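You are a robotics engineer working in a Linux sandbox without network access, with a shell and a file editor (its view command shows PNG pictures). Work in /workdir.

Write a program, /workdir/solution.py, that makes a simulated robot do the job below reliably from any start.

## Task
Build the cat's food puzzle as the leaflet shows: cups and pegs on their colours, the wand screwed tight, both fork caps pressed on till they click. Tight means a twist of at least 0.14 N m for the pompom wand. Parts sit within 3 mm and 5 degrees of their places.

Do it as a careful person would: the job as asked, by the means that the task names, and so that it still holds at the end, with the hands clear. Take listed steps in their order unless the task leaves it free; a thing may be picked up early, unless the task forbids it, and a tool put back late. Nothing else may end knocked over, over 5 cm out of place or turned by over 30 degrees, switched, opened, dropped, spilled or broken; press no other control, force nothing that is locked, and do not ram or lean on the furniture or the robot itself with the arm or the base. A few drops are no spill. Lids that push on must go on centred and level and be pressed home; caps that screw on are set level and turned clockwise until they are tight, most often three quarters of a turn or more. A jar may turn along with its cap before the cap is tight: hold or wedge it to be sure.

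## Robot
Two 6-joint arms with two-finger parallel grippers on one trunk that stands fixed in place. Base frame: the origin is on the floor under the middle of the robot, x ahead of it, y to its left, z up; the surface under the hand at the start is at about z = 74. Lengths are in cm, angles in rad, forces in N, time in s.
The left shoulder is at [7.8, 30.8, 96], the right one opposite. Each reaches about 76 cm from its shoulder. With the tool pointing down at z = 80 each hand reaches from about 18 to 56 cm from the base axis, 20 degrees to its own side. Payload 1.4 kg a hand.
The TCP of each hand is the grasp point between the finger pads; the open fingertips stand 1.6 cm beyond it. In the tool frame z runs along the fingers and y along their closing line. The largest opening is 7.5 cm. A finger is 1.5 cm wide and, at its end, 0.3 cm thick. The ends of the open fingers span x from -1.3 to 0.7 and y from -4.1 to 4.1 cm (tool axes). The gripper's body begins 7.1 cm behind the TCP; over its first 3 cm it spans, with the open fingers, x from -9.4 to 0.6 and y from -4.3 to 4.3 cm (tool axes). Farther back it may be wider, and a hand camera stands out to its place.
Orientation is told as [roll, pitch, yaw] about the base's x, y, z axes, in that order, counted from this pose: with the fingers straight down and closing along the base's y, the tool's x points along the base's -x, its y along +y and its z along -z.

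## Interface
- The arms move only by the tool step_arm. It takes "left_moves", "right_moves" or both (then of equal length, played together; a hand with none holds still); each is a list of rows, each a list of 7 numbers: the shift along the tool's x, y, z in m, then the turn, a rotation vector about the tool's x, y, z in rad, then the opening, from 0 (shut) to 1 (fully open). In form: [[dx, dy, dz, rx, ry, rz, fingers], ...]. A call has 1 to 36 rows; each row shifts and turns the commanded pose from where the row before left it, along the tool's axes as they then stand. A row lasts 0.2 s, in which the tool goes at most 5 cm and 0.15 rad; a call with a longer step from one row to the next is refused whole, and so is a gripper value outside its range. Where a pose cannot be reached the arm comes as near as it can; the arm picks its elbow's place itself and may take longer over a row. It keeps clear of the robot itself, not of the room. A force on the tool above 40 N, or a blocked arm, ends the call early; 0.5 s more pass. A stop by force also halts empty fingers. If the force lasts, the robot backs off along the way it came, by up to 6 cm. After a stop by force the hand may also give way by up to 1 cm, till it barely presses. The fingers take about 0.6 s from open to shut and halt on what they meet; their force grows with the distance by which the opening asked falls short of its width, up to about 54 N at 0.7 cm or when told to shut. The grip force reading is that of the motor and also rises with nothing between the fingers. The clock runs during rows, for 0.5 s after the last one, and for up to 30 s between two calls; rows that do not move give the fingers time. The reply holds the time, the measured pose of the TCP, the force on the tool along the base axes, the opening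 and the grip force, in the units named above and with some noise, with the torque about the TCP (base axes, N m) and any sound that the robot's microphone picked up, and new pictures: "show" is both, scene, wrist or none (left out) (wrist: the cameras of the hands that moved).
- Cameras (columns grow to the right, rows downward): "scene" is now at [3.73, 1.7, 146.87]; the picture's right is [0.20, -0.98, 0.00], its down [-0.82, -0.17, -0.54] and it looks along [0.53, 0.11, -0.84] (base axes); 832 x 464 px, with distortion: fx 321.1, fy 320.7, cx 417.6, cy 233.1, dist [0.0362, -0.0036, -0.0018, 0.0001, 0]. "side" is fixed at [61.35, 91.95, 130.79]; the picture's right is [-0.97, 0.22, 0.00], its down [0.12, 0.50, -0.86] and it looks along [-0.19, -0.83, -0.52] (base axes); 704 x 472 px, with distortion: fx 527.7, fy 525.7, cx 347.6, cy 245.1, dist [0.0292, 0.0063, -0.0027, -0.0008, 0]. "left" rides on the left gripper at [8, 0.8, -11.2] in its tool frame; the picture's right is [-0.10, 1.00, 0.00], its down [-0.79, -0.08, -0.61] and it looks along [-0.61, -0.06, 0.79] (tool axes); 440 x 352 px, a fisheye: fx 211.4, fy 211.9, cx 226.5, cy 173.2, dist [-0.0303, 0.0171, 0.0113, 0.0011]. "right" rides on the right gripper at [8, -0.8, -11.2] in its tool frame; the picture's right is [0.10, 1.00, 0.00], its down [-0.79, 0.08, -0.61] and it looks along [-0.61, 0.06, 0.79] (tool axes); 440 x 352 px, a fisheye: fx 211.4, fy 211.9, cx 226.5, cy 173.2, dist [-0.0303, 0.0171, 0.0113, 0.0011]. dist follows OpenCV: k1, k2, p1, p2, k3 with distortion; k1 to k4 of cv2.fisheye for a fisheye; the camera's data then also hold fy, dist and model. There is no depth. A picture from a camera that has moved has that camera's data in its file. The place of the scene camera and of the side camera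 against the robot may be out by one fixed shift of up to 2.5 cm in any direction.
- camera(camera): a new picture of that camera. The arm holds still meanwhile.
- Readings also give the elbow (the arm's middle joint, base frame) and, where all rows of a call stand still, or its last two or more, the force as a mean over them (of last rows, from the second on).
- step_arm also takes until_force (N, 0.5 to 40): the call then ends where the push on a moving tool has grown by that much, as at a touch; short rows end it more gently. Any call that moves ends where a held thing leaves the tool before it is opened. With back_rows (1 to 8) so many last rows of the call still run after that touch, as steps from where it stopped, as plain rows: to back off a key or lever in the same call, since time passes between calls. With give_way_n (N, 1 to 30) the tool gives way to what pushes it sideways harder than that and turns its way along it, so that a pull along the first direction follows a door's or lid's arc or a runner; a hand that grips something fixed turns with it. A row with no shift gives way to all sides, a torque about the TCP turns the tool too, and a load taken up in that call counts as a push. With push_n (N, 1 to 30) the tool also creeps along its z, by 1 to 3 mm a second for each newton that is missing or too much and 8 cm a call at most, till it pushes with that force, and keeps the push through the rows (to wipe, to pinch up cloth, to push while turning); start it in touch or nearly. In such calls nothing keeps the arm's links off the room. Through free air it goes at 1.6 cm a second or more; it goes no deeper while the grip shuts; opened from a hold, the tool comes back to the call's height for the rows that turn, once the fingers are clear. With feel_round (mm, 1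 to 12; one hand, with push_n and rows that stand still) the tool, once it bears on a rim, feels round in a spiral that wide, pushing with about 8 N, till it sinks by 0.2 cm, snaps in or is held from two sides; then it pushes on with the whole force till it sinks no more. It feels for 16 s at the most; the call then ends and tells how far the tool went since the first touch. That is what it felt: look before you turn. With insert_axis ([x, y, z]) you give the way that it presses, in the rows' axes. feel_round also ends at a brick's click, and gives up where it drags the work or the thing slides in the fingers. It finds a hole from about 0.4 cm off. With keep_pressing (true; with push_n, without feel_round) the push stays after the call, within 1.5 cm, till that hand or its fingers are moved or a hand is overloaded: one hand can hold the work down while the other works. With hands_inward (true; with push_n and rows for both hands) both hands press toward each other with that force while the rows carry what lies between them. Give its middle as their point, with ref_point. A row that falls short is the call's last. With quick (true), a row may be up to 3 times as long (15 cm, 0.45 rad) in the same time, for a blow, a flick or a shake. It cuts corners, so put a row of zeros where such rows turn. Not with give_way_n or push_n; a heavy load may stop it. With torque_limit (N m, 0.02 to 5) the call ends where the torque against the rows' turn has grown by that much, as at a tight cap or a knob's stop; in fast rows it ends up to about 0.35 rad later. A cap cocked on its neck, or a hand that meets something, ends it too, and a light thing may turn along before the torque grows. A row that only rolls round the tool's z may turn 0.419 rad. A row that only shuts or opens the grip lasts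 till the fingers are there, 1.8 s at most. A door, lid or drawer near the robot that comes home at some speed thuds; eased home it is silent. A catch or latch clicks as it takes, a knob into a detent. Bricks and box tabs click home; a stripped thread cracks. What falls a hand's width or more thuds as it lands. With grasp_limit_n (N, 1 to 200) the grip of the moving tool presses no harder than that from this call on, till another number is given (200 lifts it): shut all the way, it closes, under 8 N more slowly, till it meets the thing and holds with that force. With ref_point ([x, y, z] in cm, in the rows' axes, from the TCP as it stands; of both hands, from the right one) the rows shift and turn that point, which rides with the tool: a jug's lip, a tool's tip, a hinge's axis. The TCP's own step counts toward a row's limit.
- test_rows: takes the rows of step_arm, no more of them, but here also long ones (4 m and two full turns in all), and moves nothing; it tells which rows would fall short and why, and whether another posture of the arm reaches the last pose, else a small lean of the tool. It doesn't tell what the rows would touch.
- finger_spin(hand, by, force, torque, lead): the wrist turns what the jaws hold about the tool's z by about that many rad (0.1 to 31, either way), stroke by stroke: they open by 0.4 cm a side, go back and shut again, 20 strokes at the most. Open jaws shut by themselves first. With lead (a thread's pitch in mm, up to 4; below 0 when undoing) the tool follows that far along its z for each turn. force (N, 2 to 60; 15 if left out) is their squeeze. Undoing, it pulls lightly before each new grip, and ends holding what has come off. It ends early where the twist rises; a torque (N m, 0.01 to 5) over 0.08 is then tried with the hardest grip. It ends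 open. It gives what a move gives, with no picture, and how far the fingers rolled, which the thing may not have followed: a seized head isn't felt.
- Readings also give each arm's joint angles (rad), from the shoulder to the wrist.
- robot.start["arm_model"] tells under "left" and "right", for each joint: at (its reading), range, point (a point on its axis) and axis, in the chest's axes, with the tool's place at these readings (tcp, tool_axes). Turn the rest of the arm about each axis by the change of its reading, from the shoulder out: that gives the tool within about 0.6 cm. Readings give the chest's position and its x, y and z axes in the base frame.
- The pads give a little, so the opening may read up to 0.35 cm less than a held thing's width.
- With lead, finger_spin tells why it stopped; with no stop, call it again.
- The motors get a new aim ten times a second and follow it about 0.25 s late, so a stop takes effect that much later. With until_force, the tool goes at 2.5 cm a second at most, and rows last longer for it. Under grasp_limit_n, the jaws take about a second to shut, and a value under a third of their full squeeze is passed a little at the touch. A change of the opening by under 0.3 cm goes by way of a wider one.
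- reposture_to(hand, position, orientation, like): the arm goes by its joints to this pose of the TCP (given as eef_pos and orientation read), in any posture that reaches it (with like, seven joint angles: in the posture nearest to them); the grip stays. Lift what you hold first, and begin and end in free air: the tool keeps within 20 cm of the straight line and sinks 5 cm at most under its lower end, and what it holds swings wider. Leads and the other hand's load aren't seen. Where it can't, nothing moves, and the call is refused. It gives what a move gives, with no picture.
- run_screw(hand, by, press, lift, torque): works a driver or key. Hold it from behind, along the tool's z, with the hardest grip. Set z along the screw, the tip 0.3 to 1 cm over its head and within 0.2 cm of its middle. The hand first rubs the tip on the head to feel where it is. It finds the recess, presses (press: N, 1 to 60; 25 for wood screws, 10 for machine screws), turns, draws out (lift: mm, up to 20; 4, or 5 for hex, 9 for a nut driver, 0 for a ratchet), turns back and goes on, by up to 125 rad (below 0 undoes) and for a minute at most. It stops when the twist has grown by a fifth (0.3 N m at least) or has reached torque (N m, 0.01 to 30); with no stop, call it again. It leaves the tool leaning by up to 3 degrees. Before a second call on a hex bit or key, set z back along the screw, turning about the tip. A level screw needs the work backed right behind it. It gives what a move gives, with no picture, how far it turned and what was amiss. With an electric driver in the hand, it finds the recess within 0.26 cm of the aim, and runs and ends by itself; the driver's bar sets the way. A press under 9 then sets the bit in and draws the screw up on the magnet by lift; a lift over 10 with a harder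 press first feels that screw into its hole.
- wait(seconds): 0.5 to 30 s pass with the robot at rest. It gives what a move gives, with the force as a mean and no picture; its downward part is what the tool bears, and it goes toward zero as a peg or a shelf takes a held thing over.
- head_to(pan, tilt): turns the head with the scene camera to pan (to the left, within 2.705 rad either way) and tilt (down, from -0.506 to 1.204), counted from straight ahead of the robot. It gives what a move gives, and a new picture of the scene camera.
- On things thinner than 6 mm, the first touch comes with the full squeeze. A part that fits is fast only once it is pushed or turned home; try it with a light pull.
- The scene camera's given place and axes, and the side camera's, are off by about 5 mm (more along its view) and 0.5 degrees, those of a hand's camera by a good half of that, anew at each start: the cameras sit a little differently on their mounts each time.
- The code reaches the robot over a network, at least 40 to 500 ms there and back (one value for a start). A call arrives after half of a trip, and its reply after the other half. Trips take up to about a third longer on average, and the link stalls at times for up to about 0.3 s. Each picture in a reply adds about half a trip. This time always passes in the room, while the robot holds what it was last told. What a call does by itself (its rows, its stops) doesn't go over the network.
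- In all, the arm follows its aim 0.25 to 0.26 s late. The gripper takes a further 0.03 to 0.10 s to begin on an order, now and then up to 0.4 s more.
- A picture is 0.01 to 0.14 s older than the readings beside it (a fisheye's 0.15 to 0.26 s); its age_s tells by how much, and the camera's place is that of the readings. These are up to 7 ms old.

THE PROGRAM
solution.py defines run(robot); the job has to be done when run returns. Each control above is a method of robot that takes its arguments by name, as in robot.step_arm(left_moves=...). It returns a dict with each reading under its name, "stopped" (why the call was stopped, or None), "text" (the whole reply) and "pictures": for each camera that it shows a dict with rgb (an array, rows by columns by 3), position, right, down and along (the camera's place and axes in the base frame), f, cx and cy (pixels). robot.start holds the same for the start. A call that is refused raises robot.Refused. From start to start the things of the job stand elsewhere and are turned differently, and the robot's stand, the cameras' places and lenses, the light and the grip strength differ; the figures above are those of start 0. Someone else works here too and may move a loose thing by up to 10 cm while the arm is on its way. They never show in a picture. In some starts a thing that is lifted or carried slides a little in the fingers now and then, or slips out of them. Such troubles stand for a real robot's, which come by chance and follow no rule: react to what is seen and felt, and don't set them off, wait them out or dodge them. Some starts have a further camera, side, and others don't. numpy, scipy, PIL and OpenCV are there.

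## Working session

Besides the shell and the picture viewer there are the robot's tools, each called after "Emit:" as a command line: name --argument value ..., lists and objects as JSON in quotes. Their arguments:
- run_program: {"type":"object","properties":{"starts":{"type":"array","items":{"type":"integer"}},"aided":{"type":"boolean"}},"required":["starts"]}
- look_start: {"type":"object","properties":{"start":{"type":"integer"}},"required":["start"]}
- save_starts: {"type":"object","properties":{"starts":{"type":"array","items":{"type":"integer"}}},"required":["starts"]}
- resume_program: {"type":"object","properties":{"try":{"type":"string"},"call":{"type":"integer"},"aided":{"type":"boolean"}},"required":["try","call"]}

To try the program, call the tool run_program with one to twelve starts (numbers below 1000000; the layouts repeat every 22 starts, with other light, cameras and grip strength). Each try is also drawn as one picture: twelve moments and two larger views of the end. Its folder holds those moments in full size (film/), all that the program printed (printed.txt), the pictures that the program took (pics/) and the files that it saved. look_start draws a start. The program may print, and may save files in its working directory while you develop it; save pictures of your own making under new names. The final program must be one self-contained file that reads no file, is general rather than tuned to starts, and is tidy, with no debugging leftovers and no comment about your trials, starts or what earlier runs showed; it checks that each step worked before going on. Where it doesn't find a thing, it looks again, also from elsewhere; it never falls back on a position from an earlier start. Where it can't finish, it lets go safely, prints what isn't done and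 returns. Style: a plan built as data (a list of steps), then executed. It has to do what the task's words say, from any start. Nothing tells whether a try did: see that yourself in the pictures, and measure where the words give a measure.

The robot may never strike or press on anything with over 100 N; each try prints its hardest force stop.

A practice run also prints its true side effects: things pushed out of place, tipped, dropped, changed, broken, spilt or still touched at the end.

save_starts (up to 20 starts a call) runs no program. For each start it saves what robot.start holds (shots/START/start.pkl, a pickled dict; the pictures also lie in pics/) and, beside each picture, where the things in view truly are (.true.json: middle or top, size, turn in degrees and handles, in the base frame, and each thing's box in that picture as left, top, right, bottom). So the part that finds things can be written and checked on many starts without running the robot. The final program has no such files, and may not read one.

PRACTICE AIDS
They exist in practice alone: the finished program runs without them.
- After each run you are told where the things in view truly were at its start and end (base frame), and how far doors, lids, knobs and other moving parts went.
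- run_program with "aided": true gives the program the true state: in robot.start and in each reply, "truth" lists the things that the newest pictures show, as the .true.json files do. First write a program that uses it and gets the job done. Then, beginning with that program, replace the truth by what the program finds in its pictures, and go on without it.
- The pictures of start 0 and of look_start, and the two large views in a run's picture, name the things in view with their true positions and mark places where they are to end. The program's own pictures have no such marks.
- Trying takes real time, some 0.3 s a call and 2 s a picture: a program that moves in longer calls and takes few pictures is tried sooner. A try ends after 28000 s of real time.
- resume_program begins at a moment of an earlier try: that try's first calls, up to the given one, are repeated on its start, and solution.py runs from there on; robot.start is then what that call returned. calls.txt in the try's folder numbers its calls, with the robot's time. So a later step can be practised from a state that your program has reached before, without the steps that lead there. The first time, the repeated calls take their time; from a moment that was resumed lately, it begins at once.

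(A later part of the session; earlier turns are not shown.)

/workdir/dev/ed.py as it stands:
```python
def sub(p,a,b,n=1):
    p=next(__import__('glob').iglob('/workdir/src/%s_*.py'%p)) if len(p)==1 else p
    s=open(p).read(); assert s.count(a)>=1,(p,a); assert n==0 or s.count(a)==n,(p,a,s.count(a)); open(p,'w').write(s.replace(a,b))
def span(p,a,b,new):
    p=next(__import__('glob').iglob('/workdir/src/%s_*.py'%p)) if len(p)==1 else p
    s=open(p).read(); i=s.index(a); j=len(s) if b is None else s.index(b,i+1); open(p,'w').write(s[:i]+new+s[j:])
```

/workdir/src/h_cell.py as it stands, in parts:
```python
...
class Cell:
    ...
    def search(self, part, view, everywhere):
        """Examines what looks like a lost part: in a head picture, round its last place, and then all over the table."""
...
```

```bash
cd /workdir; cat src/g_arm.py
```

```text
# ----------------------------------------------------------------------------- arms

JOINT_PLAY = np.array([0.12, 0.05, 0.05, 0.06, 0.08, 0.08]) * DEG
STIFFNESS = np.array([200, 300, 200, 20, 15, 15]) * 100.0
SQUEEZE = {"cup": 28, "lid": 30, "drum": 35, "wand": 42}
FULL_SQUEEZE = 200


class Trouble(Exception):
    """A move did not go as it should."""


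class Changed(Trouble):
    """Things are not as they were when the move was planned, but it is known how they are."""


def line_of(A, B, shift, turn):
    """Poses from A, which is left out, to B, in steps no longer than these."""
    twist = between(A, B)
    n = max(1, math.ceil(norm(twist[3:]) / shift), math.ceil(norm(twist[:3]) / turn))
    return [nudged(A, twist * (i + 1) / n) for i in range(n)]


def gripped(tool, T, across):
    """The pose that a part takes as the fingers shut on it: its direction across comes into their line, its middle between them."""
    tcp, closing, d = tool[:3, 3], tool[:3, 1], T[:3, :3] @ across
    pivot = tcp - d * ((tcp - T[:3, 3]) @ d)
    return shifted(turned(T, aligning(d, closing), pivot), closing * ((tcp - pivot) @ closing))


class Arm:
    """One arm with its gripper and camera. Its methods take and give true poses; aim and told are in the robot's own terms.

    held is the part in the fingers, grip its pose in the tool's frame and across its direction from pad to pad; watched tells
    that the other hand's camera is on it. The arm is adrift while its aim is known only roughly."""

    def __init__(self, robot, world, side):
        self.robot, self.world, self.side = robot, world, side
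        self.heard, self.bias, self.trail, self.adrift, self.partner = "", np.zeros(6), np.zeros(6), False, None
        self.note(robot.start)
        self.aim, self.opening = self.told, self.width
        self.held, self.grip, self.across, self.watched = None, None, None, False
        self.camera = pose(rot(rotvec((inv(self.told) @ View(self.picture).given)[:3, :3])), LENS + (0, 0.8 * SIDE[side], 0))
        self.parking = pose(tool_axes(45 * DEG * SIDE[side]), (22, 50 * SIDE[side], 99))

    def note(self, reply):
        self.reply, self.picture = reply, (reply.get("pictures") or {}).get(self.side)
        self.told = pose(Rotation.from_euler("xyz", reply[self.side + "_orientation"]).as_matrix() @ DOWN, reply[self.side + "_eef_pos"])
        self.q = np.delete(reply[self.side + "_joint angles"], 2)
        self.width = reply[self.side + "_grip_width"]
        self.force = np.array(reply.get(self.side + "_mean force", reply[self.side + "_force"]))
        self.torque = np.array(reply[self.side + "_wrist_torque"])
        self.heard += str(reply.get("heard") or "")

    def mount(self, x=None):
        return nudged(self.camera, self.world.errors(self.side, x)[10:])

    def tool(self, x=None):
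        """Where the tool is, by the readings."""
        return forward(self.side, sagged(self.q, self.world.errors(self.side, x)))[0] @ inv(forward(self.side, self.q)[0]) @ self.told

    def where(self):
        """Where the tool is, by the readings and the last picture."""
        return nudged(self.tool(), self.bias)

    def load(self):
        return self.where() @ self.grip

    def target(self):
        """Where the tool is told to be."""
        return forward(self.side, sagged(joints(self.side, self.aim)[0], self.world.errors(self.side)))[0]

    def lag(self):
        return (self.target() - self.tool())[:3, 3]

    def order(self, T):
        q = true = joints(self.side, T)[0]
        for _ in range(3):
            q = q + true - sagged(q, self.world.errors(self.side))
        return forward(self.side, np.clip(q, JOINT_RANGE[:, 0] + (0, 0, FOREARM_BEND, 0, 0, 0), JOINT_RANGE[:, 1]))[0]

    def room(self, T):
        return room(self.side, T, self.world.errors(self.side)[:6])

    def rows(self, aims):
        steps, fingers = [inv(a) @ b for a, b in zip(aims, aims[1:])], float(np.clip(self.opening / OPEN, 0, 1))
        return [[*(step[:3, 3] / 100).tolist(), *rotvec(step[:3, :3]).tolist(), fingers] for step in steps]

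    def allowed(self, way):
        """Whether the robot itself finds a way clear."""
        aims = [self.aim] + [self.order(T) for T in way[::-1][::1 + len(way) // 36][::-1]]
        return "fall short" not in self.robot.test_rows(**{self.side + "_moves": self.rows(aims)})["text"]

    def move(self, *poses, opening=None, still=0, pace=3.5, look=False, **options):
        """Goes through the poses in straight lines, pace cm a row, then stands still. Returns whether it was stopped."""
        self.opening = self.opening if opening is None else opening
        start, aims = self.target(), [self.aim]
        for end in poses:
            for T in line_of(start, end, pace, pace / 30):
                aims += line_of(aims[-1], self.order(T), 4.8, 0.14)
            start = end
        aims += [aims[-1]] * (still + 2 * look)
        rows, stopped = self.rows(aims), False
        for i in range(0, len(rows), 36):
            last = i + 36 >= len(rows)
            self.note(self.robot.step_arm(**{self.side + "_moves": rows[i:i + 36]}, show="wrist" if look and last else "none", **options))
            self.aim = aims[-1] if last else aims[i + 36]
            stopped = bool(self.reply["stopped"]) or "out of reach" in self.reply["text"]
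            if stopped:
                self.aim, self.adrift = self.told, True
                break
        if self.held is not None and "left the tool" in self.reply["text"]:
            self.note(self.robot.step_arm(**{self.side + "_moves": self.rows([self.aim] * 6)}))
        if self.held is not None and self.opening == 0 and self.width < 0.25:
            part, self.held = self.held, None
            self.world.lose(part, self.tool() @ self.grip, fell=True)
            raise Trouble(f"the {part.kind} slipped out of the fingers")
        return stopped

    def settle(self, T, within=0.07):
        """Brings the tool, or the part that it holds, to a pose by the readings: soft joints stop a little short of their aim.

        Returns how far off it ends."""
        frame = np.eye(4) if self.held is None else self.grip
        for _ in range(5):
            miss = between(self.where() @ frame, T)
            if norm(miss[3:5]) < within and abs(miss[5]) < 0.15 and norm(miss[:3]) < 1.0 * DEG:
                break
            aim = nudged(self.target() @ frame, miss * (1.0 if norm(miss[3:]) > 0.5 else 0.85))
            if norm((aim - T)[:3, 3]) > 1.2 + self.adrift or self.move(aim @ inv(frame), pace=0.8):
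                break
        self.trail = between(self.where(), self.target())
        return norm((self.where() @ frame - T)[:3, 3])

    def aim_to_push(self, T, force, point):
        """The aim that makes the tool push with a force at a point while it is held at the pose T: the joints give like springs."""
        q = joints(self.side, T)[0]
        torques = slopes(lambda q: forward(self.side, q)[0], q).T @ np.r_[np.cross(point - T[:3, 3], force), force]
        return nudged(forward(self.side, q + torques / STIFFNESS)[0], self.trail)

    def bear(self, *stages, **options):
        """Leads the held part through stages, each a pose of it, the force that it is to push with there and the point that pushes."""
        aims = [self.aim_to_push(T @ inv(self.grip), force, point) for T, force, point in stages]
        if self.move(*aims, **{"pace": 0.45, **options}):
            raise Trouble(f"the hand with the {self.held.kind} was stopped")

    def ease(self):
        """Takes the strain off the arm, without moving the tool."""
        self.move(nudged(self.tool(), 0.15 * between(self.tool(), self.target())), pace=1.0)

    def resync(self):
        """In free air, sets the robot's aim anew."""
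        self.aim = self.told
        if clearance(self.balls(self.target()), self.obstacles()) < 0.7:
            return
        try:
            self.note(self.robot.reposture_to(hand=self.side, position=self.aim[:3, 3].tolist(), like=list(self.reply[self.side + "_joint angles"]),
                                              orientation=Rotation.from_matrix(self.aim[:3, :3] @ DOWN).as_euler("xyz").tolist()))
            self.adrift = False
        except self.robot.Refused:
            pass

    def body(self):
        return whole_arm(self.side, self.where(), self.width)

    def show_load(self):
        if self.held is not None:
            self.held.put(self.load())

    def look(self, base=None, search=False):
        """The hand camera's picture at this place, with its pose fitted to the board and the holder, and the tool's pose by it.

        A base that is named must show where it is thought to be, or near by."""
        if self.picture is None:
            self.move(look=True)
        world, view, self.picture = self.world, View(self.picture), None
        J = slopes(lambda q: forward(self.side, q)[0] @ self.camera, self.q) * JOINT_PLAY
        bent = 1 + max(0.0, norm(self.force) - 3)
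        wobble = J @ J.T + np.diag([5e-4 * bent] * 3 + [0.03 * bent] * 3) ** 2
        ahead = apply(self.tool(), (-3, 0, 4))
        anchors = sorted(world.bases, key=lambda t: (t is not base, t.shape.distance(apply(inv(t.T), ahead))))
        self.bias, view.hands, findings = np.zeros(6), gripper(self.tool(), self.width) + self.partner.body(), []
        self.show_load()
        self.partner.show_load()
        for play, slack in ((1, 0.02), (6, 0.15), (6, 0.8), (6, 2.5))[:2 if base is None else 4]:
            findings.append(world.weigh(view, lambda x: self.tool(x) @ self.mount(x), wobble * play**2, anchors, search or play > 1, slack))
            if findings[-1].share > 0.6 or findings[0].shown < 25:
                break
        best = max(enumerate(findings), key=lambda entry: entry[1].share - 0.06 * entry[0])[1]
        if not world.adopt(view, best) and base is not None and best.shown >= 25:
            raise Trouble(f"the {base.kind} is not where it was")
        view.good, view.tool = best.good, view.T @ inv(self.mount())
        self.bias, view.hands = between(self.tool(), view.tool), gripper(view.tool, self.width) + self.partner.body()
        self.show_load()
        return view

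    def both_views(self, base, search=False):
        """The hand's own picture, and the other hand's if that one watches."""
        if not self.watched:
            return [self.look(base, search)]
        side_view = self.partner.look(base, search)
        base = base or self.world.board
        local = inv(base.T) @ side_view.T
        own = self.look(search=search)
        side_view.T, side_view.hands = base.T @ local, gripper(side_view.tool, self.partner.width) + self.body()
        return [own, side_view]

    def look_at_fingers(self):
        """Learns from the open fingers how the camera sits on the hand."""
        view, tool = View(self.picture), self.tool()
        view.hands = gripper(tool, self.width, vague=False)
        world, wobble = self.world, np.diag([2e-4] * 3 + [0.01] * 3) ** 2
        world.adopt(view, world.weigh(view, lambda x: tool @ self.mount(x), wobble, view.hands[:2], True))

    def look_at_load(self, views, may_slide=True):
        """Measures how the held part sits in the fingers. It may have slid between the pads."""
        part, tool, things, found = self.held, views[0].tool, self.world.things(), []
        R, tcp, rolls = tool[:3, :3], tool[:3, 3], part.kind == "wand"
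        expected = tool @ self.grip if rolls else gripped(tool, tool @ self.grip, self.across)
        for slid, shift, turn in ((False, 0.08 * len(views), 0.03), (True, 0.5, 0.2))[:1 + may_slide]:
            part.T, firm = expected, turn / 2 if rolls else 0.006
            spread = block_diag(R * (firm, turn, firm), R * (shift, 0.04, shift))
            twist = spread @ seek([outline(view, part, things) for view in views], tcp, spread, 1500 if slid else 200)[0]
            part.T = shifted(turned(part.T, twist[:3], tcp), twist[3:])
            spread = pivoted(spread, part.T[:3, 3] - tcp)
            if part.kind == "drum":
                spread = np.c_[spread, np.r_[0.1 * part.T[:3, 0], 0, 0, 0]]
            fit(views, part, things, spread, (3, 2.5, 2))
            good, shown = support(views, part, things)
            found.append((good - 0.3 * shown - slid * (4 + 0.12 * shown / len(views) ** 2), part.T))
        part.T = max(found, key=lambda entry: entry[0])[1]
        self.grip = inv(tool) @ part.T

    def balls(self, T, loaded=True, spread=0.0):
        balls = [placed(hand_balls(self.side, round(max(self.opening, self.width + spread), 1)), T), arm_balls(self.side, T)]
        if loaded and self.held is not None:
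            corners = self.held.shape.corners[::1 + len(self.held.shape.corners) // 50]
            balls.append(np.c_[apply(T @ self.grip, corners), np.full(len(corners), 0.3)])
        return np.vstack(balls)

    def obstacles(self):
        return self.world.obstacles(without=[self.held])

    def way_up(self, T, level):
        """Poses from T up to a level: straight up while the arm can, then from the shoulder."""
        way = [T]
        while T[2, 3] < level - 0.1 and len(way) < 30:
            above = raised(T, min(2.0, level - T[2, 3]))
            T = above if self.room(above) > min(0.2, self.room(T)) else forward(self.side, joints(self.side, T)[0] - (0, 0.035, 0, 0, 0, 0))[0]
            way.append(T)
        return way

    def rise(self, h, **options):
        """Goes up by h; the other arm makes room if it is in the way. Returns whether it was stopped."""
        level, options = self.target()[2, 3] + h, {"pace": 1.0, **options}
        stopped = self.move(*self.way_up(self.target(), level)[1:], **options)
        if stopped and "other arm" in self.reply["text"]:
            self.partner.park()
            stopped = self.move(*self.way_up(self.target(), level)[1:], **options)
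        return stopped

    def gap_to(self, body, way):
        return min(clearance(self.balls(T), body, 4.0, 0) for T in way)

    def ways_to(self, T, body):
        """Ways up, across and down to a pose that are clear of all things and of the other arm's body, low and roomy ones first."""
        start, things, cramped = self.target(), self.obstacles(), []
        allowance = max(0.0, 1.0 - self.gap_to(body, [start, T]))
        for swing, level in itertools.product((0, 0.35) if body else (0,), min(start[2, 3], T[2, 3]) + np.arange(0, 31, 3)):
            up, down = self.way_up(start, level), self.way_up(T, level)
            a, b = joints(self.side, up[-1])[0], joints(self.side, down[-1])[0]
            a_out, b_out = (np.r_[min(q[0], max(a[0], b[0]) - swing), q[1:]] if swing else q for q in (a, b))
            across = [forward(self.side, q)[0] for p, r in ((a, a_out), (a_out, b_out), (b_out, b))
                      for q in np.linspace(p, r, 1 + int(abs(r - p).max() / 0.035))[1:]] or [down[-1]]
            way = up[1:] + across[1::2][:-1] + down[::-1]
            gap = min(clearance(self.balls(P), things) for P in across)
            if body and gap > 0.5:
                gap = min(gap, self.gap_to(body, way) + allowance + 1.3)
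            if gap > 2.2:
                yield way
            elif gap > 0.5:
                cramped.append((gap, way))
        yield from (way for _, way in sorted(cramped, key=lambda entry: -entry[0]))

    def travel(self, T, **options):
        """Goes to a pose. If the other arm is in the way, it makes room, unless it holds something."""
        if self.adrift or norm(self.lag()) > 1.2:
            self.resync()
        stays = self.partner.held is not None or T is self.parking
        for way in itertools.islice(self.ways_to(T, self.partner.body() if stays else []), 4):
            if not stays and self.gap_to(self.partner.body(), way + [raised(T, -5)]) < 2:
                self.partner.park()
            if self.gap_to(self.partner.body() + [TRUNK], way) > 2.5 or self.allowed(way):
                self.bias, things = np.zeros(6), self.obstacles()
                near = list(itertools.takewhile(lambda P: clearance(self.balls(P, False), things) < 0.8, [self.target()] + way[:-1]))
                if near and self.move(*way[:len(near)], pace=1.5) or self.move(*way[len(near):], **options):
                    raise Trouble("the arm was stopped on its way")
                return self.show_load()
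        raise Trouble("there is no clear way for the arm")

    def park(self, first=True):
        """Takes an empty hand out of the way. If the other is in its way, that one goes first."""
        self.partner.watched = False
        if self.held is None and norm((self.tool() - self.parking)[:3, 3]) > 6:
            try:
                self.travel(self.parking)
            except Trouble:
                if not first:
                    raise
                self.partner.park(False)
                self.travel(self.parking)

    def viewpoints(self, points, along, body=()):
        """Poses from which the camera sees the points past all things and the other arm's body, best along a direction, with their costs."""
        middle, here = np.mean(points, 0), self.target()
        poses = at(*middle) @ watching_poses()
        if self.opening == WATCHING and in_sight(apply(inv(here), [middle]))[0]:
            poses = np.r_[[here], poses]
        poses = poses[self.room(poses) > 1.2]
        hand, things = hand_balls(self.side, WATCHING), self.obstacles() + list(body)
        few = np.r_[hand[::40], hand[-12::2]]
        rough = np.dstack([few[:, :3] @ poses[:, :3, :3].transpose(0, 2, 1) + poses[:, None, :3, 3], np.tile(few[:, 3], (len(poses), 1))])
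        poses = poses[gaps(rough.reshape(-1, 4), things, floor=TABLE + 3).reshape(len(poses), -1).min(1) > 1.5] if len(poses) else poses
        eyes, screens = (poses @ (*LENS, 1))[:, :3], self.world.things(without=[self.partner.held]) + list(body)
        hidden = np.mean([cast(p, unit(eyes - p), screens, 0.2)[0] < np.linalg.norm(eyes - p, axis=1) for p in points], 0)
        stays = np.linalg.norm(poses - here, axis=(1, 2)) < 1e-6
        costs = np.linalg.norm(eyes - middle, axis=1) + 30 * (1 - abs(unit(eyes - middle) @ along)) + 25 * hidden - 5 * stays
        costs += 4 * np.exp(-self.room(poses) / 3)
        for i in np.argsort(costs):
            if hidden[i] < 0.7 and clearance(np.r_[placed(hand, poses[i]), arm_balls(self.side, poses[i])], things) > 1.5:
                yield costs[i], poses[i]

    def ask_to_watch(self, *poses):
        """Has the other hand watch the held part at some poses from the side: the hand's own camera can't tell near from far."""
        witness, corners = self.partner, self.held.shape.corners
        points = apply(poses[0], corners[np.random.default_rng(0).permutation(len(corners))[:10]])
        tools = [raised(T @ inv(self.grip), lift) for T in poses for lift in (-1, 5)]
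        body, self.watched = [t for T in tools for t in whole_arm(self.side, T, self.width + LET_GO)], False
        for _, place in itertools.islice(witness.viewpoints(points, unit(tools[0][:3, 1] * (1, 1, 0)), body), 3):
            with contextlib.suppress(Trouble):
                if norm(between(witness.target(), place)) > 0.01:
                    witness.travel(place, opening=WATCHING, look=True)
                self.watched = self.gap_to(witness.body(), tools) > 2 or self.allowed([P for T in tools for P in line_of(self.target(), T, 4, 0.12)[-1:]])
                if self.watched:
                    return
        witness.park()
```

```bash
cd /workdir; cat dev/traces.py dev/hook.py; cat sk; cat dev/ins.py
```

```text
def _nc(cell,*a): dump(cell,'st'); ST['c0']=time.process_time()
trace('next_carry',_nc,lambda r,cell,*a:'none' if r[2] is None else '%s %s at %s %s %s -> %s (%.0fs cpu; total cpu %.0f wall %.0f)'%(r[1].colour,r[1].kind,ps(r[1].T),r[2].side,gname(r[2].grasp)+' HANDED'*r[2].handed,sname(r[2].seat),time.process_time()-ST['c0'],time.process_time()-ST['cpu'],time.time()-ST['wall']))
trace('carry_out',lambda c,s:'======== '+s.name)
trace('bring_board_near',lambda c:dump(c,'st'))
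trace('best_drag',None,lambda r,w,j:'stay' if r is None else '%s %s'%(r[0],tw(between(r[2][0],r[2][-1]))))
trace('drag_board',None,lambda r,c,s,p,way:'miss '+tw(between(way[-1],c.world.board.T)))
MAXT=14
def _rec(c,t,*a):
    ST['tr']=ST.get('tr',0)+1
    if ST['tr']>MAXT: raise TimeoutError('too many troubles')
    return '!!!! %s: %s'%(type(t).__name__,t)
trace('recover',_rec)
_print=print
def print(*a,**k):
    if a and a[0]=='trouble:': say('print',*a)
    else: _print(*a,**k)
trace('find_base',None,lambda r,v,b,p:'%s %.2f %s'%(b.kind,r[0],ps(r[1])))
trace('find_standing',None,lambda r,v,p,*a,**k:'%s %s %.2f %s'%(p.colour,p.kind,r[0],ps(r[1])))
def _fm(r,c,v,w): overlay([v],c.world.things(),None,'head',0,2); return '\n'+layout(c.world)
trace('find_missing',None,_fm,Cell)
trace('search',lambda c,p,v,e:p.kind,lambda r,c,p,v,e:ps(p.T),Cell)
trace('examine',lambda c,p,pt:str(pt),lambda r,*a:'%.2f %s'%(r[0],ps(r[1])),Cell)
def _ff0(vs,pts,p,th): keep(vs,'ff'); pickle.dump((pts,ST['cell'].world.parts.index(p)),open('lk/%04d.ff'%ST['n'],'wb')); ST['c1']=time.process_time()
def _ff(r,vs,pts,p,th): overlay(vs,[Thing(p.kind,p.shape,p.colour,r[1])],pts[-1],'fallen_'+p.kind); return 'cpu %.0f'%(time.process_time()-ST['c1'])
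trace('find_fallen',_ff0,_ff)
trace('hand_over',lambda w,g,s:g.side,lambda r,w,g,s:status(g.partner,'handed'))
trace('best_meeting',None,lambda r,w,p,s,h,se:None if len(h)>1 else '%.1f %s'%(r[0],r[2] and ps(r[2].T)+gname(r[2].grasp)))
trace('shed',lambda *a:'')
trace('inspect',lambda c:'',None,Cell)
def _look(v,a,base=None,search=False): return '%s good %d bias %s'%(a.side[0],v.good,tw(a.bias))
trace('look',None,_look,Arm)
def keep(vs,tag):
    dump(ST['cell'],'lk'); import copy; out=[]
    for v in vs:
        v=copy.copy(v); v.image=v.tones=None; v.hands=[(h.T,[i for i,s in enumerate(ROBOT) if s is h.shape][0]) for h in v.hands]; out.append(v.__dict__)
    pickle.dump(out,open('lk/%04d.views'%ST['n'],'wb'))
def _lal(r,a,vs,**k): overlay(vs,[a.held]+a.world.bases,a.held.middle,'load_'+a.held.kind,70); return '%s moved %s'%(' '.join('%.0f/%d'%support([v],a.held,a.world.things()) for v in vs),tw(between(vs[0].tool@ST['grip'],vs[0].tool@a.grip)))
trace('look_at_load',lambda a,vs,**k:(ST.update(grip=a.grip),keep(vs,'load'))[0],_lal,Arm)
def _sp0(w,v,p): ST['was']=p.T; keep([v],'spot')
def _sp(r,w,v,p): overlay([v],[p],p.middle,'spot_'+p.kind); return '%.2f moved %s'%(shown_well([v],p,w.things()),tw(between(ST['was'],p.T)))
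trace('spot',_sp0,_sp)
def _aw(r,a,pts,*x):
    if not a.watched: return 'NONE'
    s=pts[:3,3]-apply(a.partner.where(),LENS); return 'far %.0f along %.2f cpu %.1f'%(norm(s),abs(unit(s)@a.where()[:3,1]),time.process_time()-ST['c1'])
trace('ask_to_watch',lambda *a:ST.update(c1=time.process_time()),_aw,Arm)
trace('pick',lambda c,p,l:p.kind,lambda r,c,p,l:status(c.arms[l.side],'picked'))
trace('reach_in',None,lambda r,a,T,h:'miss %s'%tw(between(T,a.where())))
trace('hover',None,lambda r,a,*x:_rel(a))
def _rel(a):
    s,t=ST.get('seat',(None,None))
    if s is None or a.held is None: return ''
    m=between(s.T@t,a.load()); R=s.T[:3,:3]; return tw(np.r_[R.T@m[:3],R.T@m[3:]])
def _seat(a,s,t,*x):
    ST['seat']=(s,t); T=s.T@t@inv(a.grip); v=s.T[:3,:3].T@(T@a.camera)[:3,2]
    return 'tilt %.0f view %.2f %.2f room %.1f gap %.1f'%(math.acos(-T[2,2])/DEG,v[0],v[1],a.room(T),clearance(a.balls(T,False),a.obstacles()))
trace('bear',None,lambda r,a,*x,**k:status(a,'bear '+_rel(a)),Arm)
trace('hook_in',lambda a,s,t,h:'pull %s'%h.pull[:2])
for _n in('sink_straight','rub_in','feel_in'): trace(_n,None,lambda r,a,*x:'%s F%.0f'%(_rel(a),a.force[2]))
trace('sits_home',None,lambda r,a,*x:'%s %s'%(r,_rel(a)))
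trace('find_mouth',None,lambda r,*a:ps(r))
def _st(r,w,vs,p): keep(vs,'left'); overlay(vs,[p],p.middle,'left_'+p.kind); s,T=best_pose(vs,p,w.things(),[p.T],np.diag([.04,.04,.04,.2,.2,.2]),300); return '%s %.2f off %s'%(r,s,'' if T is None else tw(between(p.T,T)))
trace('still_there',None,_st)
trace('tighten',lambda a,f,i:'idle %.2f'%i,lambda r,*a:r)
for _n in('press_in','clip_on','set_down'): trace(_n,lambda *a,**k:(ST.update(fresh=True),_seat(*a))[1])
for _n in('screw_on','let_go'): trace(_n,lambda *a,**k:'')
def _mv(r,a,*p,**k):
    if k.get('pace') in(0.27,0.5): status(a,'dn '+_rel(a))
    elif VERBOSE or 'torque_limit' in k or k.get('opening')==0 or k.get('still')==3 and 'grasp_limit_n' in k: status(a,'mv')
VERBOSE=False
trace('move',None,_mv,Arm)
_run=run
def run(robot):
    robot=Spy(robot); made=[]
    if BLOB:
        cell=restore(robot,base64.b64decode(BLOB)); G_['Cell'].__new__=lambda *a:cell; Cell.__init__=lambda *a:None; Cell.survey=lambda s:None
        if any(p.fitted for p in cell.world.parts): G_['bring_board_near']=lambda c:None
    init=Cell.__init__
    def spy_init(s,r): init(s,r); made.append(s); ST['cell']=s
    Cell.__init__=spy_init
    if ONLY: 
        co=carry_out; G_['carry_out']=lambda c,s:co(c,s) if s.name in ONLY else None
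    try: _run(robot)
    except Exception: say(traceback.format_exc()); print(traceback.format_exc()[-130:])
    say('END cpu %.0f wall %.0f\n'%(time.process_time()-ST['cpu'],time.time()-ST['wall'])+layout(made[0].world)); dump(made[0],'st')
# ======== DEV HOOK
import pickle,time,base64,zlib,traceback,os,io
np.set_printoptions(precision=2,suppress=True,linewidth=200)
G_=globals(); ST={'n':0,'t':0,'depth':0,'cpu':time.process_time(),'wall':time.time()}; BLOB=None; ONLY=None; CAP=4800
ROBOT=[*FINGERS.values(),*KNUCKLES.values(),PALM,WRIST,LIMB]
def say(*a):
    with open('say.txt','a') as f: print('%4d %4.0fs'%(ST['n'],ST['t']),' '*ST['depth'],*a,file=f)
def tw(t): return '[%s]d [%s]mm'%(' '.join('%.1f'%x for x in t[:3]/DEG),' '.join('%.1f'%x for x in t[3:]*10))
def ps(T): return 'None' if T is None else '(%.1f %.1f %.1f y%.0f l%.0f)'%(*T[:3,3],heading(T)/DEG,math.acos(np.clip(T[2,2],-1,1))/DEG)
class Spy:
    def __init__(s,robot): s.r=robot; s.start=robot.start; s.Refused=robot.Refused
    def __getattr__(s,name):
        def call(**kw):
            if time.time()-ST['wall']>CAP: raise TimeoutError('wall cap')
            try: r=getattr(s.r,name)(**kw)
            except s.Refused as e: say('REFUSED',name,e); raise
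            ST['n']+=1; ST['t']=r.get('time_s',ST['t'])
            odd=[l for l in r.get('text','').split('\n') if l and not any(k in l for k in ('time_s','_eef_pos','_orientation','_force:','mean force','_wrist_torque','_grip_width','_joint angles','_elbow','joints allow','chest ','head pan','stops so far','every row is'))]
            if odd: say('~',name,*[o[:230] for o in odd])
            return r
        return call
def draw(view,things,centre,r=70,scale=3,among=None):
    im=cv2.resize(view.rgb,None,fx=scale,fy=scale,interpolation=cv2.INTER_CUBIC)
    for t in things:
        if t.T is None: continue
        l=match(outline(view,t,among or things),2)
        if not len(l.points): continue
        for p,o in zip(view.project(apply(t.T,l.points)),l.agreeing()): cv2.circle(im,(int(round(((p[0]+.5)*scale-.5)*8)),int(round(((p[1]+.5)*scale-.5)*8))),8,(0,255,0) if o else (255,0,255),-1,cv2.LINE_AA,3)
    if r:
        im=cv2.copyMakeBorder(im,900,900,900,900,0); x,y=(np.clip(view.project(centre),0,view.size)*scale+900).astype(int); im=im[y-r*scale:y+r*scale,x-r*scale:x+r*scale]
    return np.ascontiguousarray(im[::-1,::-1] if view.fisheye else im)
def overlay(views,things,centre,name,r=70,scale=3):
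    name='%04d_%s'%(ST['n'],name.replace(' ','_'))
    im=np.hstack([draw(v,things,centre,r,scale,ST['cell'].world.things()) for v in views])
    cv2.putText(im,name,(3,14),0,0.5,(255,255,0)); os.makedirs('o',exist_ok=True); cv2.imwrite('o/%s.jpg'%name,im[...,::-1])
def status(arm,tag=''):
    r=arm.reply; s=arm.side
    say(tag,'lag',arm.lag()*10,'F',r[s+'_force'],'Tq',r[s+'_wrist_torque'],'w',arm.width,r[s+'_finger_force'],'STOP' if r['stopped'] else '')
def consts():
    C={('c',k):v for k,v in G_.items() if isinstance(v,type) and k in('Cell','World','Arm','Thing','Seat','Leg','Grasp','Place','Hook','Meeting')}
    C.update({('s',k):v for k,v in SHAPES.items()}); C.update({('g',k,i):g for k,v in GRASPS.items() for i,g in enumerate(v)})
    C.update({('r',k,i):g for k,v in RESCUES.items() for i,g in enumerate(v)})
    C.update({('p',i,j):p for i,s in enumerate(PLAN) for j,p in enumerate(s.places)}); return C
def dump(cell,name):
    C={id(v):k for k,v in consts().items()}; C[id(cell.robot)]=('robot',)
    for a in cell.arms.values(): C[id(a.reply)]=('reply',)
    for a in cell.arms.values():
        if a.picture is not None: C[id(a.picture)]=('none',)
    class P(pickle.Pickler):
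        def persistent_id(s,o): return C.get(id(o))
    os.makedirs(name,exist_ok=True)
    with open(name+'/%04d.pkl'%ST['n'],'wb') as f: P(f).dump((ST['n'],cell))
def restore(robot,blob):
    C=consts(); C['robot',]=robot; C['reply',]=robot.start; C['none',]=None
    class U(pickle.Unpickler):
        def persistent_load(s,k): return C.get(k)
    ST['n'],cell=U(io.BytesIO(blob)).load(); return cell
def trace(name,before=None,after=None,owner=None):
    f=G_[name] if owner is None else getattr(owner,name)
    def g(*a,**k):
        if before: 
            m=before(*a,**k)
            if m is not None: say(name,m)
        ST['depth']+=1
        try: r=f(*a,**k)
        finally: ST['depth']-=1
        if after:
            m=after(r,*a,**k)
            if m is not None: say('=',name,m)
        return r
    if owner is None:
        G_[name]=g
        for s in PLAN:
            if s.fasten is f: s.fasten=g
    else: setattr(owner,name,g)
def gname(g): 
    k,i=next(((k,v.index(g)) for k,v in [*GRASPS.items(),*RESCUES.items()] if g in v),(0,-1)); return 'g%d t%.0f w%.1f'%(i,math.acos(-g.G[2,2])/DEG,g.width)
def sname(s): return '%s%s'%('table' if s.carrier is None else s.carrier.kind,ps(s.local))
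def layout(w): return '\n'.join('      %s %s %s %s'%(t.kind,t.colour,ps(t.T),'F' if t.fitted else '' if t.carrier is None else t.carrier.kind) for t in [w.board,w.holder,w.leaflet]+w.parts)
#!/bin/sh
# sk dir [from to]: skeleton log
W=400 /workdir/lf $1 ${2:-0} ${3:-99999} | grep -E 'next_carry|!!!!|###|REFUSED|END|= examine|hand_over|shed|= drag_board|= best_drag|Error|print|inspect|~' | grep -Ev 'print trouble|torque grew|heard: snap|test_rows' | sed -E 's/= next_carry [a-z]+ //; s/ at \([^)]* (l[0-9]+)\)/ \1/; s/ l0//g; s/ y0//; s/recover !!!! //; s/ -> (board|table|holder)\(([-0-9.]+ [-0-9.]+)[^)]*\)/>\1 \2/; s/ (l|r)(eft|ight) g/ \1 g/' | cut -c1-${W:-110} | tr '\n' ';'; echo
import sys,re,glob,collections
# ins.py RUN : insertion attempts per kind
rows=collections.defaultdict(list)
for f in sorted(glob.glob(f'/workdir/runs/{sys.argv[1]}_start*/say.txt')):
    st=f.split('_start')[1].split('/')[0]; kind=None; cur=None; w=''
    for l in open(f):
        m=re.match(r'\s*(\d+)\s+\d+s\s+(.*)',l)
        if not m: continue
        n,t=m.groups()
        if t.startswith('pick '): kind=t[5:].strip()
        if t.startswith('= picked') or t.startswith('picked'): w=re.search(r' w ([\d.]+)',t).group(1)
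        if t.startswith(('press_in ','clip_on ')):
            cur=[f"{st}:{n} t{t.split()[2]} w{float(w):.1f} "]; rows[kind].append(cur)
        if cur is None: continue
        if t.startswith('= ask_to_watch'): cur.append('-' if 'NONE' in t else str(min(9,int(float(t.split()[5])*10))))
        if t.startswith('= sink_straight'): cur.append('S' if 'True' in t else 's')
        if t.startswith('= feel_in'): cur.append('F' if 'True' in t else 'f')
        if t.startswith('hook_in'): cur.append('h')
        if t.startswith('let_go') or t.startswith('tighten'): cur.append('*'); cur=None
        elif t.startswith('recover'): cur.append('!'+t.split(': ',1)[1].split()[-1]); cur=None
for k,v in rows.items():
    if len(sys.argv)>2 and k not in sys.argv[2:]: continue
    print('##',k,len(v),'first-try',sum(re.fullmatch(r'[\d-]?[Sh][\d-]?\*',''.join(c[1:])) is not None for c in v))
    print('; '.join(''.join(c) for c in v))
```

```bash
cd /workdir; python3 - <<'E'
exec(open('/workdir/dev/ed.py').read())
span('dev/ins.py',"        if t.startswith('= sink_straight')","        if t.startswith('hook_in')","""        for k in('sink_straight','rub_in','feel_in'):
            if t.startswith('= '+k): cur.append(k[0]+'%.0f'%float(re.search(r'([-\\d.]+)\\]mm',t).group(1)))
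        if t.startswith('= sits_home'): cur.append('Y' if 'True' in t else 'N')
""")
sub('dev/ins.py',"str(min(9,int(float(t.split()[5])*10)))","'|'")
sub('dev/ins.py',r"r'[\d-]?[Sh][\d-]?\*'",r"r'[|-]?(s[-\d]+Y|h[|-]?)\*'")
E
sleep 120; ./sk f_start8; cat /tmp/f8.txt | tail -5 | cut -c1-300
```

```text
 0 = best_drag stay; 17 wand r g3 t30 w2.7>board 1.6 0.2 ; 53 fork r g14 t10 w3.6>board -2.6 5.0 ; 75 fork r g17 t37 w3.6>board -13.6 5.0 ; 97 drum l g23 t33 w4.5>board -8.1 5.0 ; 125 cap r g6 t37 w4.2>board -13.6 5.0 ; 146 cap l g8 t50 w4.2>table 27.0 -30.0 ; 163 cap r g4 t20 w4.2>board -2.6 5.0 ; 188 ### HIT -0.49 drum right; 189 ### HIT -0.58 drum right; 195 short peg r g2 t0 w1.6>board 7.0 3.6 ; 218 short peg r g7 t44 w1.6>board 11.4 3.6 ;
```

```bash
cd /workdir; cat src/h_cell.py
```

```text
# ----------------------------------------------------------------------------- looking round

KIT = ([("wand", "fork")] + [("fork", "fork")] * 2 + [("fence", "teal")] * 3 + [("tall peg", "orange")] * 3 + [("drum", "purple")]
       + [("cup", colour) for colour in CUP_WELLS] + [("lid", "white")] * 3 + [("cap", "black")] * 2 + [("short peg", "green")] * 2)
HEAD_POSES = [(0.15, 0.95), (0.5, 0.85), (-0.25, 0.85)]
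SURE = 0.5


def still_there(world, views, part):
    """Whether pictures show a part in its place. One of wood hardly shows against the board."""
    if support(views, part, world.things())[1] < 15:
        return True
    score, T = best_pose(views, part, world.things(), [part.T], np.diag([0.03] * 3 + [0.12] * 3), 300)
    return score > (0.15 if part.colour == "fork" else 0.3)


class Cell:
    """The robot with its two arms and what it knows of the table."""

    def __init__(self, robot):
        self.robot, self.world = robot, World()
        self.arms = {side: Arm(robot, self.world, side) for side in SIDE}
        self.arms["left"].partner, self.arms["right"].partner = self.arms["right"], self.arms["left"]
        self.shunned = []
        for kind, colour in KIT:
            part = Thing(kind, SHAPES[kind], colour)
            if kind in HOLDER_PLACES:
                part.carrier, part.local = self.world.holder, HOLDER_PLACES[kind][sum(p.kind == kind for p in self.world.parts)]
            self.world.parts.append(part)

    def loaded_arm(self):
        return next((arm for arm in self.arms.values() if arm.held is not None), None)

    def park(self):
        for arm in sorted(self.arms.values(), key=lambda arm: abs(arm.tool()[1, 3])):
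            arm.park()

    def anchor(self, view, base):
        """Fits a head picture's pose to the board and the holder. Returns whether this one shows where it is thought to be."""
        world, wobble = self.world, np.diag([1e-3] * 3 + [0.05] * 3) ** 2
        return world.adopt(view, world.weigh(view, lambda x: nudged(view.given, world.errors("head", x)), wobble,
                                             sorted(world.bases, key=lambda t: t is not base), True))

    def head_view(self, pan, tilt):
        """A head picture with its pose. A base that doesn't show in its place is looked for anew."""
        world, view = self.world, View(self.robot.head_to(pan=pan, tilt=tilt)["pictures"]["scene"])
        view.hands = [t for arm in self.arms.values() for t in arm.body()]
        for base in (world.board, world.holder):
            if base.T is None or not self.anchor(view, base):
                score, T = find_base(view, base, world.parts)
                if score > 0.3:
                    world.loosen(base, 1.5, 0.05, T)
                    self.anchor(view, base)
        return view

    def survey(self):
        """Finds everything on the table, and learns the errors of arms and cameras."""
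        world = self.world
        for arm in self.arms.values():
            arm.move(*arm.way_up(arm.target(), 98)[1:], opening=OPEN, still=1)
        self.park()
        for pan, tilt in HEAD_POSES:
            view = self.head_view(pan, tilt)
            if len(world.bases) == 2:
                break
        else:
            raise Trouble("the board or the holder is not to be seen")
        world.leaflet.T = find_leaflet(view, world.leaflet, world.things())[1]
        for arm in self.arms.values():
            self.calibrate(arm)
        view = self.head_view(*HEAD_POSES[0])
        world.leaflet.T = find_leaflet(view, world.leaflet, world.things())[1]
        self.find_missing(view, KINDS)

    def calibrate(self, arm):
        """Looks at the board from several postures, high above everything."""
        s, base, middle = SIDE[arm.side], arm_base(arm.side), self.world.board.middle
        ahead = math.atan2(*(middle - base)[1::-1])
        own = np.array([36, 38 * s, 0])
        for tilt, yaw, back in ((20, ahead - 0.7 * s, 14), (0, ahead, 14), (40, ahead, 9), (20, ahead + 0.7 * s, 14),
                                (15, math.atan2(*(middle - own)[1::-1]), norm((middle - own)[:2]))):
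            T = pose(tool_axes(yaw, tilt * DEG), (middle[0] - back * math.cos(yaw), middle[1] - back * math.sin(yaw), 94))
            for _ in range(30):
                if arm.room(T) < 2:
                    T = shifted(T, unit(((30, 30 * s, 0) - T[:3, 3]) * (1, 1, 0)))
            arm.travel(T, look=True)
            arm.look_at_fingers()
            arm.look(self.world.board, search=True)
        arm.park()

    def close_view(self, point, base=None, along=UP):
        """A picture of a place from near by, best along a direction, taken by a free hand; nothing if none can see it."""
        options = [(*option, arm) for arm in self.arms.values() if arm.held is None
                   for option in itertools.islice(arm.viewpoints([np.asarray(point, float)], along, arm.partner.body() if arm.partner.held else ()), 1)]
        if options:
            _, T, arm = min(options, key=lambda entry: entry[0])
            arm.partner.park()
            arm.travel(T, opening=WATCHING, look=True)
            return arm.look(base, search=True)

    def find_missing(self, view, wanted):
        """Looks for the parts whose place isn't known: in a head picture, then from near by, and for the wanted kinds all over the table."""
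        world, unsure = self.world, []
        for part in [p for p in world.parts if p.T is None]:
            score, T = (0.0, None) if part in world.last_seen else find_standing(view, part, world.things())
            part.put(T if score > 0.2 else None)
            if score < SURE:
                unsure.append(part)
        for part in unsure:
            if part.T is not None:
                world.lose(part, part.T)
            if part.kind in wanted or part in world.last_seen and world.last_seen[part].vague:
                self.search(part, view, part.kind in wanted)

    def search(self, part, view, everywhere):
        """Examines what looks like a lost part: in a head picture, round its last place, and then all over the table."""
        world, tried, best = self.world, [], (0.3, None)
        last = world.last_seen[part].middle if part in world.last_seen else None
        spots = [np.array([x, y]) for x in (28, 46, 64) for y in (-44, -24, -4, 16, 36, 56) if everywhere]
        spots.sort(key=lambda p: norm(p - ((50, 0) if last is None else last[:2])))
        views = (self.close_view((*spot[:2], TABLE + 2)) for spot in ([] if last is None else [last]) + spots)
        for view in itertools.chain([view], filter(None, views)):
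            for strength, point in sightings(view, part, world.things(), last)[:2]:
                if strength > 0.07 and best[0] < SURE and all(norm(point - p) > 3.5 for p in tried):
                    tried.append(point)
                    best = max(best, self.examine(part, point), key=lambda entry: entry[0])
            if best[0] >= SURE or len(tried) > 7:
                break
        part.put(best[1])
        if part in world.last_seen:
            ghost = world.last_seen[part]
            ghost.vague = False
            if ghost.fitted and part.T is not None:
                home = world.board.T @ ghost.fitted.local
                if norm(part.middle - apply(home, part.shape.middle)) < 0.4 and (part.kind == "drum" or upright(part.T)):
                    part.put(home, world.board)
                    part.fitted = ghost.fitted

    def examine(self, part, point):
        """Looks at a place from above and from the side for a part in any pose. Returns the best score and pose."""
        views, points, along = [], [], UP
        for within in (6.0, 4.0):
            view = self.close_view(point, along=along)
            seen = [] if view is None else sightings(view, part, self.world.things(), point, within + part.shape.radius / 2)
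            if not seen or seen[0][0] < 0.04:
                break
            point, along = seen[0][1], unit(np.cross(UP, point - view.eye))
            views.append(view)
            points.append(point)
        score, T = find_fallen(views, points, part, self.world.things()) if views else (0.0, None)
        if score > 0.3 and part.kind in MOUTHS:
            aside = T[:3, 0 if abs(T[2, 2]) > 0.7 else 2]
            more = (self.close_view(apply(T, part.shape.middle), along=unit(s * aside + 0.6 * UP)) for s in (1, -1))
            T = find_mouth(itertools.chain(views, filter(None, more)), part, T, self.world.things())
        return score, T

    def review(self, wanted=()):
        """Parks the arms and looks whether the loose parts are still in their places."""
        world = self.world
        self.park()
        view = self.head_view(*HEAD_POSES[0])
        for part in world.parts:
            if part.T is not None and part.carrier is None and all(part is not arm.held for arm in self.arms.values()):
                if len(outline(view, part, world.things()).points) > 12:
                    if best_pose([view], part, world.things(), [part.T], level_freedom(0.5, 0.03), 200)[0] < 0.2:
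                        world.lose(part, part.T)
        self.find_missing(view, wanted)

    def inspect(self):
        """Looks at the board from all round. A part that doesn't show in its place is examined, and looked for if it has left it."""
        world, board = self.world, self.world.board
        corners = [(-9, -6), (-8, 5), (9, 6), (10, -5)]
        views = [self.close_view(apply(board.T, (u, v, BOARD_TOP + 3)), board, unit(board.T[:3, :3] @ (u, 2 * v, 16))) for u, v in corners]
        for part in [p for p in world.parts if p.fitted and p.kind in FEET]:
            near = sorted(filter(None, views), key=lambda view: -len(outline(view, part, world.things()).points))[:2]
            if not still_there(world, near, part):
                closer = [self.close_view(part.middle, board, along) for along in (UP, board.T[:3, 0], board.T[:3, 1])]
                if not still_there(world, list(filter(None, closer)), part):
                    world.lose(part, part.T)
```

```bash
cd /workdir; for i in $(seq 40); do grep -q END runs/f_start8/say.txt && break; sleep 8; done; ./sk f_start8 218 9999; tail -3 /tmp/f8.txt | cut -c1-300
```

```text
 218 short peg r g7 t44 w1.6>board 11.4 3.6 ; 240 tall peg r g4 t20 w1.6>board 4.8 8.0 ; 264 tall peg r g4 t20 w1.6>board 9.2 8.0 ; 286 tall peg r g5 t30 w1.6>board 13.6 8.0 ; 311 fence r g2 t0 w0.6>board 6.6 -4.8 ; 339 fence r g2 t0 w0.6>board 10.2 -4.8 ; 368 fence r g2 t0 w0.6>board 13.8 -4.8 ; 397 cup l g7 t44 w4.1>board -12.2 -6.6 ; 422 cup l g5 t30 w4.1>board -6.2 -6.6 ; 445 cup r g4 t20 w4.1>board -0.2 -6.6 ; 471 lid l g7 t44 w1.4>board -12.2 -6.6 ; 480 Trouble: the fingers did not shut on the lid; 484 = examine 0.96 (51.7 36.9 74.0 y-64); 484 lid r g7 t44 w1.4>board -12.2 -6.6 ; 492 Trouble: the fingers did not shut on the lid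; 498 = examine 0.96 (28.2 24.7 74.0 y-27); 498 lid l g6 t37 w1.4>board -12.2 -6.6 ; 505 Trouble: the fingers did not shut on the lid; 509 = examine 0.95 (46.1 46.4 74.0 y-156); 509 lid l g8 t50 w1.4>board -12.2 -6.6 ; 516 Trouble: the fingers did not shut on the lid; 520 = examine 0.96 (51.7 36.9 74.0 y141); 520 lid r g8 t50 w1.4>board -12.2 -6.6 ; 528 Trouble: the fingers did not shut on the lid; 534 = examine 0.96 (28.2 24.7 74.0 y79); 534 lid l g11 t44 w1.4>board -12.2 -6.6 ; 541 Trouble: the fingers did not shut on the lid; 545 = examine 0.96 (51.7 36.9 74.0 y-64); 545 lid r g6 t37 w1.4>board -12.2 -6.6 ; 554 Trouble: the fingers did not shut on the lid; 561 = examine 0.96 (28.2 24.7 74.0 y79); 561 lid r g11 t44 w1.4>board -12.2 -6.6 ; 570 Trouble: the fingers did not shut on the lid; 575 = examine 0.96 (28.2 24.7 74.0 y142); 575 inspect ; 582 Trouble: not every part is in its place; 584 lid l g7 t44 w1.4>board -12.2 -6.6 ; 591 Trouble: the fingers did not shut on the lid; 595 = examine 0.96 (51.7 36.9 74.0 y141); 595 lid r g7 t44 w1.4>board -12.2 -6.6 ; 603 Trouble: the fingers did not shut on the lid; 609 = examine 0.96 (28.2 24.7 74.0 y96); 609 lid l g6 t37 w1.4>board -12.2 -6.6 ; 616 Trouble: the fingers did not shut on the lid; 620 = examine 0.95 (46.1 46.4 74.0 y179); 620 lid l g8 t50 w1.4>board -12.2 -6.6 ; 627 Trouble: the fingers did not shut on the lid; 631 = examine 0.96 (51.7 36.9 74.0 y3); 631 lid r g8 t50 w1.4>board -12.2 -6.6 ; 639 Trouble: the fingers did not shut on the lid; 645 = examine 0.96 (28.2 24.7 74.0 y-25); 645 lid l g11 t44 w1.4>board -12.2 -6.6 ; 652 END cpu 469 wall 466;
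TimeoutError: too many troubles

8 truly off: [('lid', '(28.2 24.8 74.0 y1 l0)'), ('lid', '(51.7 36.9 74.0 y-6 l0)'), ('lid', '(46.1 46.4 74.0 y-5 l0)')]
```

```bash
cd /workdir; W=170 ./lf f_start8 471 481 | head -20; grep -n -i 'lid' src/b_shapes.py src/f_plan.py | cut -c1-220; grep -h -A12 'pick lid' runs/0[23]*/say.txt | grep -E 'picked|mv lag' | head -12 | cut -c1-170
```

```text
 471 = look l good 170 bias [0.0 -0.0 -0.0]d [-0.1 -0.1 0.1]mm
 471 = look r good 152 bias [-0.0 -0.0 0.0]d [0.0 0.0 -0.1]mm
 471 = still_there True 0.91 off [-0.3 0.1 -0.9]d [0.1 -0.0 0.1]mm
 471 carry_out ======== lids
 471 = next_carry white lid at (51.6 36.9 74.0 y1 l0) left g7 t44 w1.4 -> board(-12.2 -6.6 3.5 y0 l0) 
 471 pick lid
 474 = look l good 14 bias [-0.0 0.0 -0.0]d [-0.0 -0.2 -0.1]mm
 474 = spot 0.89 moved [0.0 0.0 0.0]d [0.2 -0.3 -0.0]mm
 476 = reach_in miss [0.0 -0.0 -0.0]d [-0.0 0.0 -0.0]mm
 477 = look l good 14 bias [-0.0 0.0 -0.0]d [-0.0 -0.2 -0.0]mm
 478 mv lag [0. -0. -0.] F [0 0 0] Tq [0 0 0.3] w 1.65 0 
 480 recover !!!! Trouble: the fingers did not shut on the lid
 480 print trouble: the fingers did not shut on the lid
src/b_shapes.py:15:class Solid:
src/b_shapes.py:58:    return Solid(list(itertools.product(*[s if np.ndim(s) else (-s, s) for s in (x, y, z)])), colour, spacing=spacing)
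src/b_shapes.py:62:    return Solid(apply(T, [(*p, z) for r, z in profile for p in circle(r, n)]), colour)
src/b_shapes.py:66:    return Solid([(x, y, z) for y, z in profile for x in (-half, half)], colour)
src/b_shapes.py:71:    return Solid(corners, colour, ball=True)
src/b_shapes.py:93:    """Convex solids that make up a thing, and patches on top of the first: each an outline, its colour and the one round it, if it is sharp."""
src/b_shapes.py:95:    def __init__(self, solids, patches=()):
src/b_shapes.py:96:        self.solids, self.patches, self.top = solids, patches, solids[0].corners[:, 2].max()
src/b_shapes.py:101:        self.corners = np.concatenate([s.corners for s in solids])
src/b_shapes.py:106:        parts = [np.c_[np.hstack(rim), np.zeros((len(rim[0]), 3))] for rim in (s.silhouette(eye) for s in self.solids)]
src/b_shapes.py:118:        return np.min([s.distance(points) for s in self.solids], 0)
src/b_shapes.py:175:    return Shape([Solid(a + b) for a, b in zip(rings, rings[1:])])
src/b_shapes.py:183:    "leaflet": Shape([Solid([(x, y, z) for y in (-21, 21) for x, z in ((0, 0), (15, 26), (19, 0))], spacing=0.7)]),
src/b_shapes.py:194:    "lid": Shape([lathe([(1.56, 0), (1.76, 0.3), (1.76, 0.7)]), lathe([(2.24, 0.7), (2.24, 1.04)], n=48),
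src/f_plan.py:106:    if kind == "lid":
src/f_plan.py:141:    if kind == "lid":
src/f_plan.py:181:FEET = {"fork": (0.5, 1.8), "fence": (0.3, 4.2), "cap": (0.56, 1.87), "cup": 2.05, "lid": 1.75, "short peg": 0.46, "tall peg": 0.46}
src/f_plan.py:442:    """The poses that a sliding board goes through when one of its points is pulled straight by shift."""
src/f_plan.py:452:    """Whether the board can slide through these poses without meeting anything."""
src/f_plan.py:455:    corners = np.concatenate([apply(t.T, s.points[::3]) for t in others for s in t.shape.solids])
 590 1689s   picked lag [-0.57 -0.36  0.78] F [1.4, -0.2, -0.8] Tq [0.02, -0.04, -0.03] w 1.35 31.0 
1343 2551s   picked lag [-0.72 -0.78  1.28] F [0.2, 0.2, -0.4] Tq [0.01, -0.01, 0.0] w 1.38 29.1 
1363 2585s   picked lag [ 0.95 -0.11  0.85] F [-0.1, -0.8, 0.2] Tq [0.01, 0.0, 0.02] w 1.35 25.8 
1383 2619s   picked lag [ 0.14 -0.2   2.99] F [1.7, -0.4, -0.2] Tq [0.0, -0.01, -0.05] w 1.37 29.0 
 587 1442s   picked lag [-2.67 -0.05  1.73] F [0.6, 0.4, -0.4] Tq [-0.01, 0.01, 0.01] w 1.38 26.7 
 605 1480s   picked lag [-1.96  0.2   1.47] F [-0.4, -0.6, -1.0] Tq [0.02, -0.05, -0.01] w 1.37 26.2 
 729 2164s   picked lag [-0.12  0.21  2.05] F [0.2, 0.0, -0.8] Tq [0.0, -0.04, -0.01] w 1.37 31.2 
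 748 2206s   picked lag [ 0.96 -0.3   4.61] F [-2.2, -0.6, -0.7] Tq [0.03, -0.05, -0.04] w 1.37 31.2 
 548 1325s    mv lag [-0.01 -0.38  0.69] F [-0.4, 0.4, 1.7] Tq [-0.03, 0.05, 0.02] w 1.37 27.9 
 549 1327s   picked lag [ 0.31 -0.22  1.75] F [0.8, -0.3, 0.0] Tq [-0.02, 0.0, -0.02] w 1.35 28.0 
 594 1394s    mv lag [-0.86 -0.82 -0.93] F [1.1, -0.6, -0.2] Tq [0.0, 0.02, 0.0] w 1.4 27.9 
 595 1395s   picked lag [-0.62 -0.11 -0.2 ] F [0.7, 0.1, -1.1] Tq [-0.01, 0.01, -0.01] w 1.39 28.7 
```

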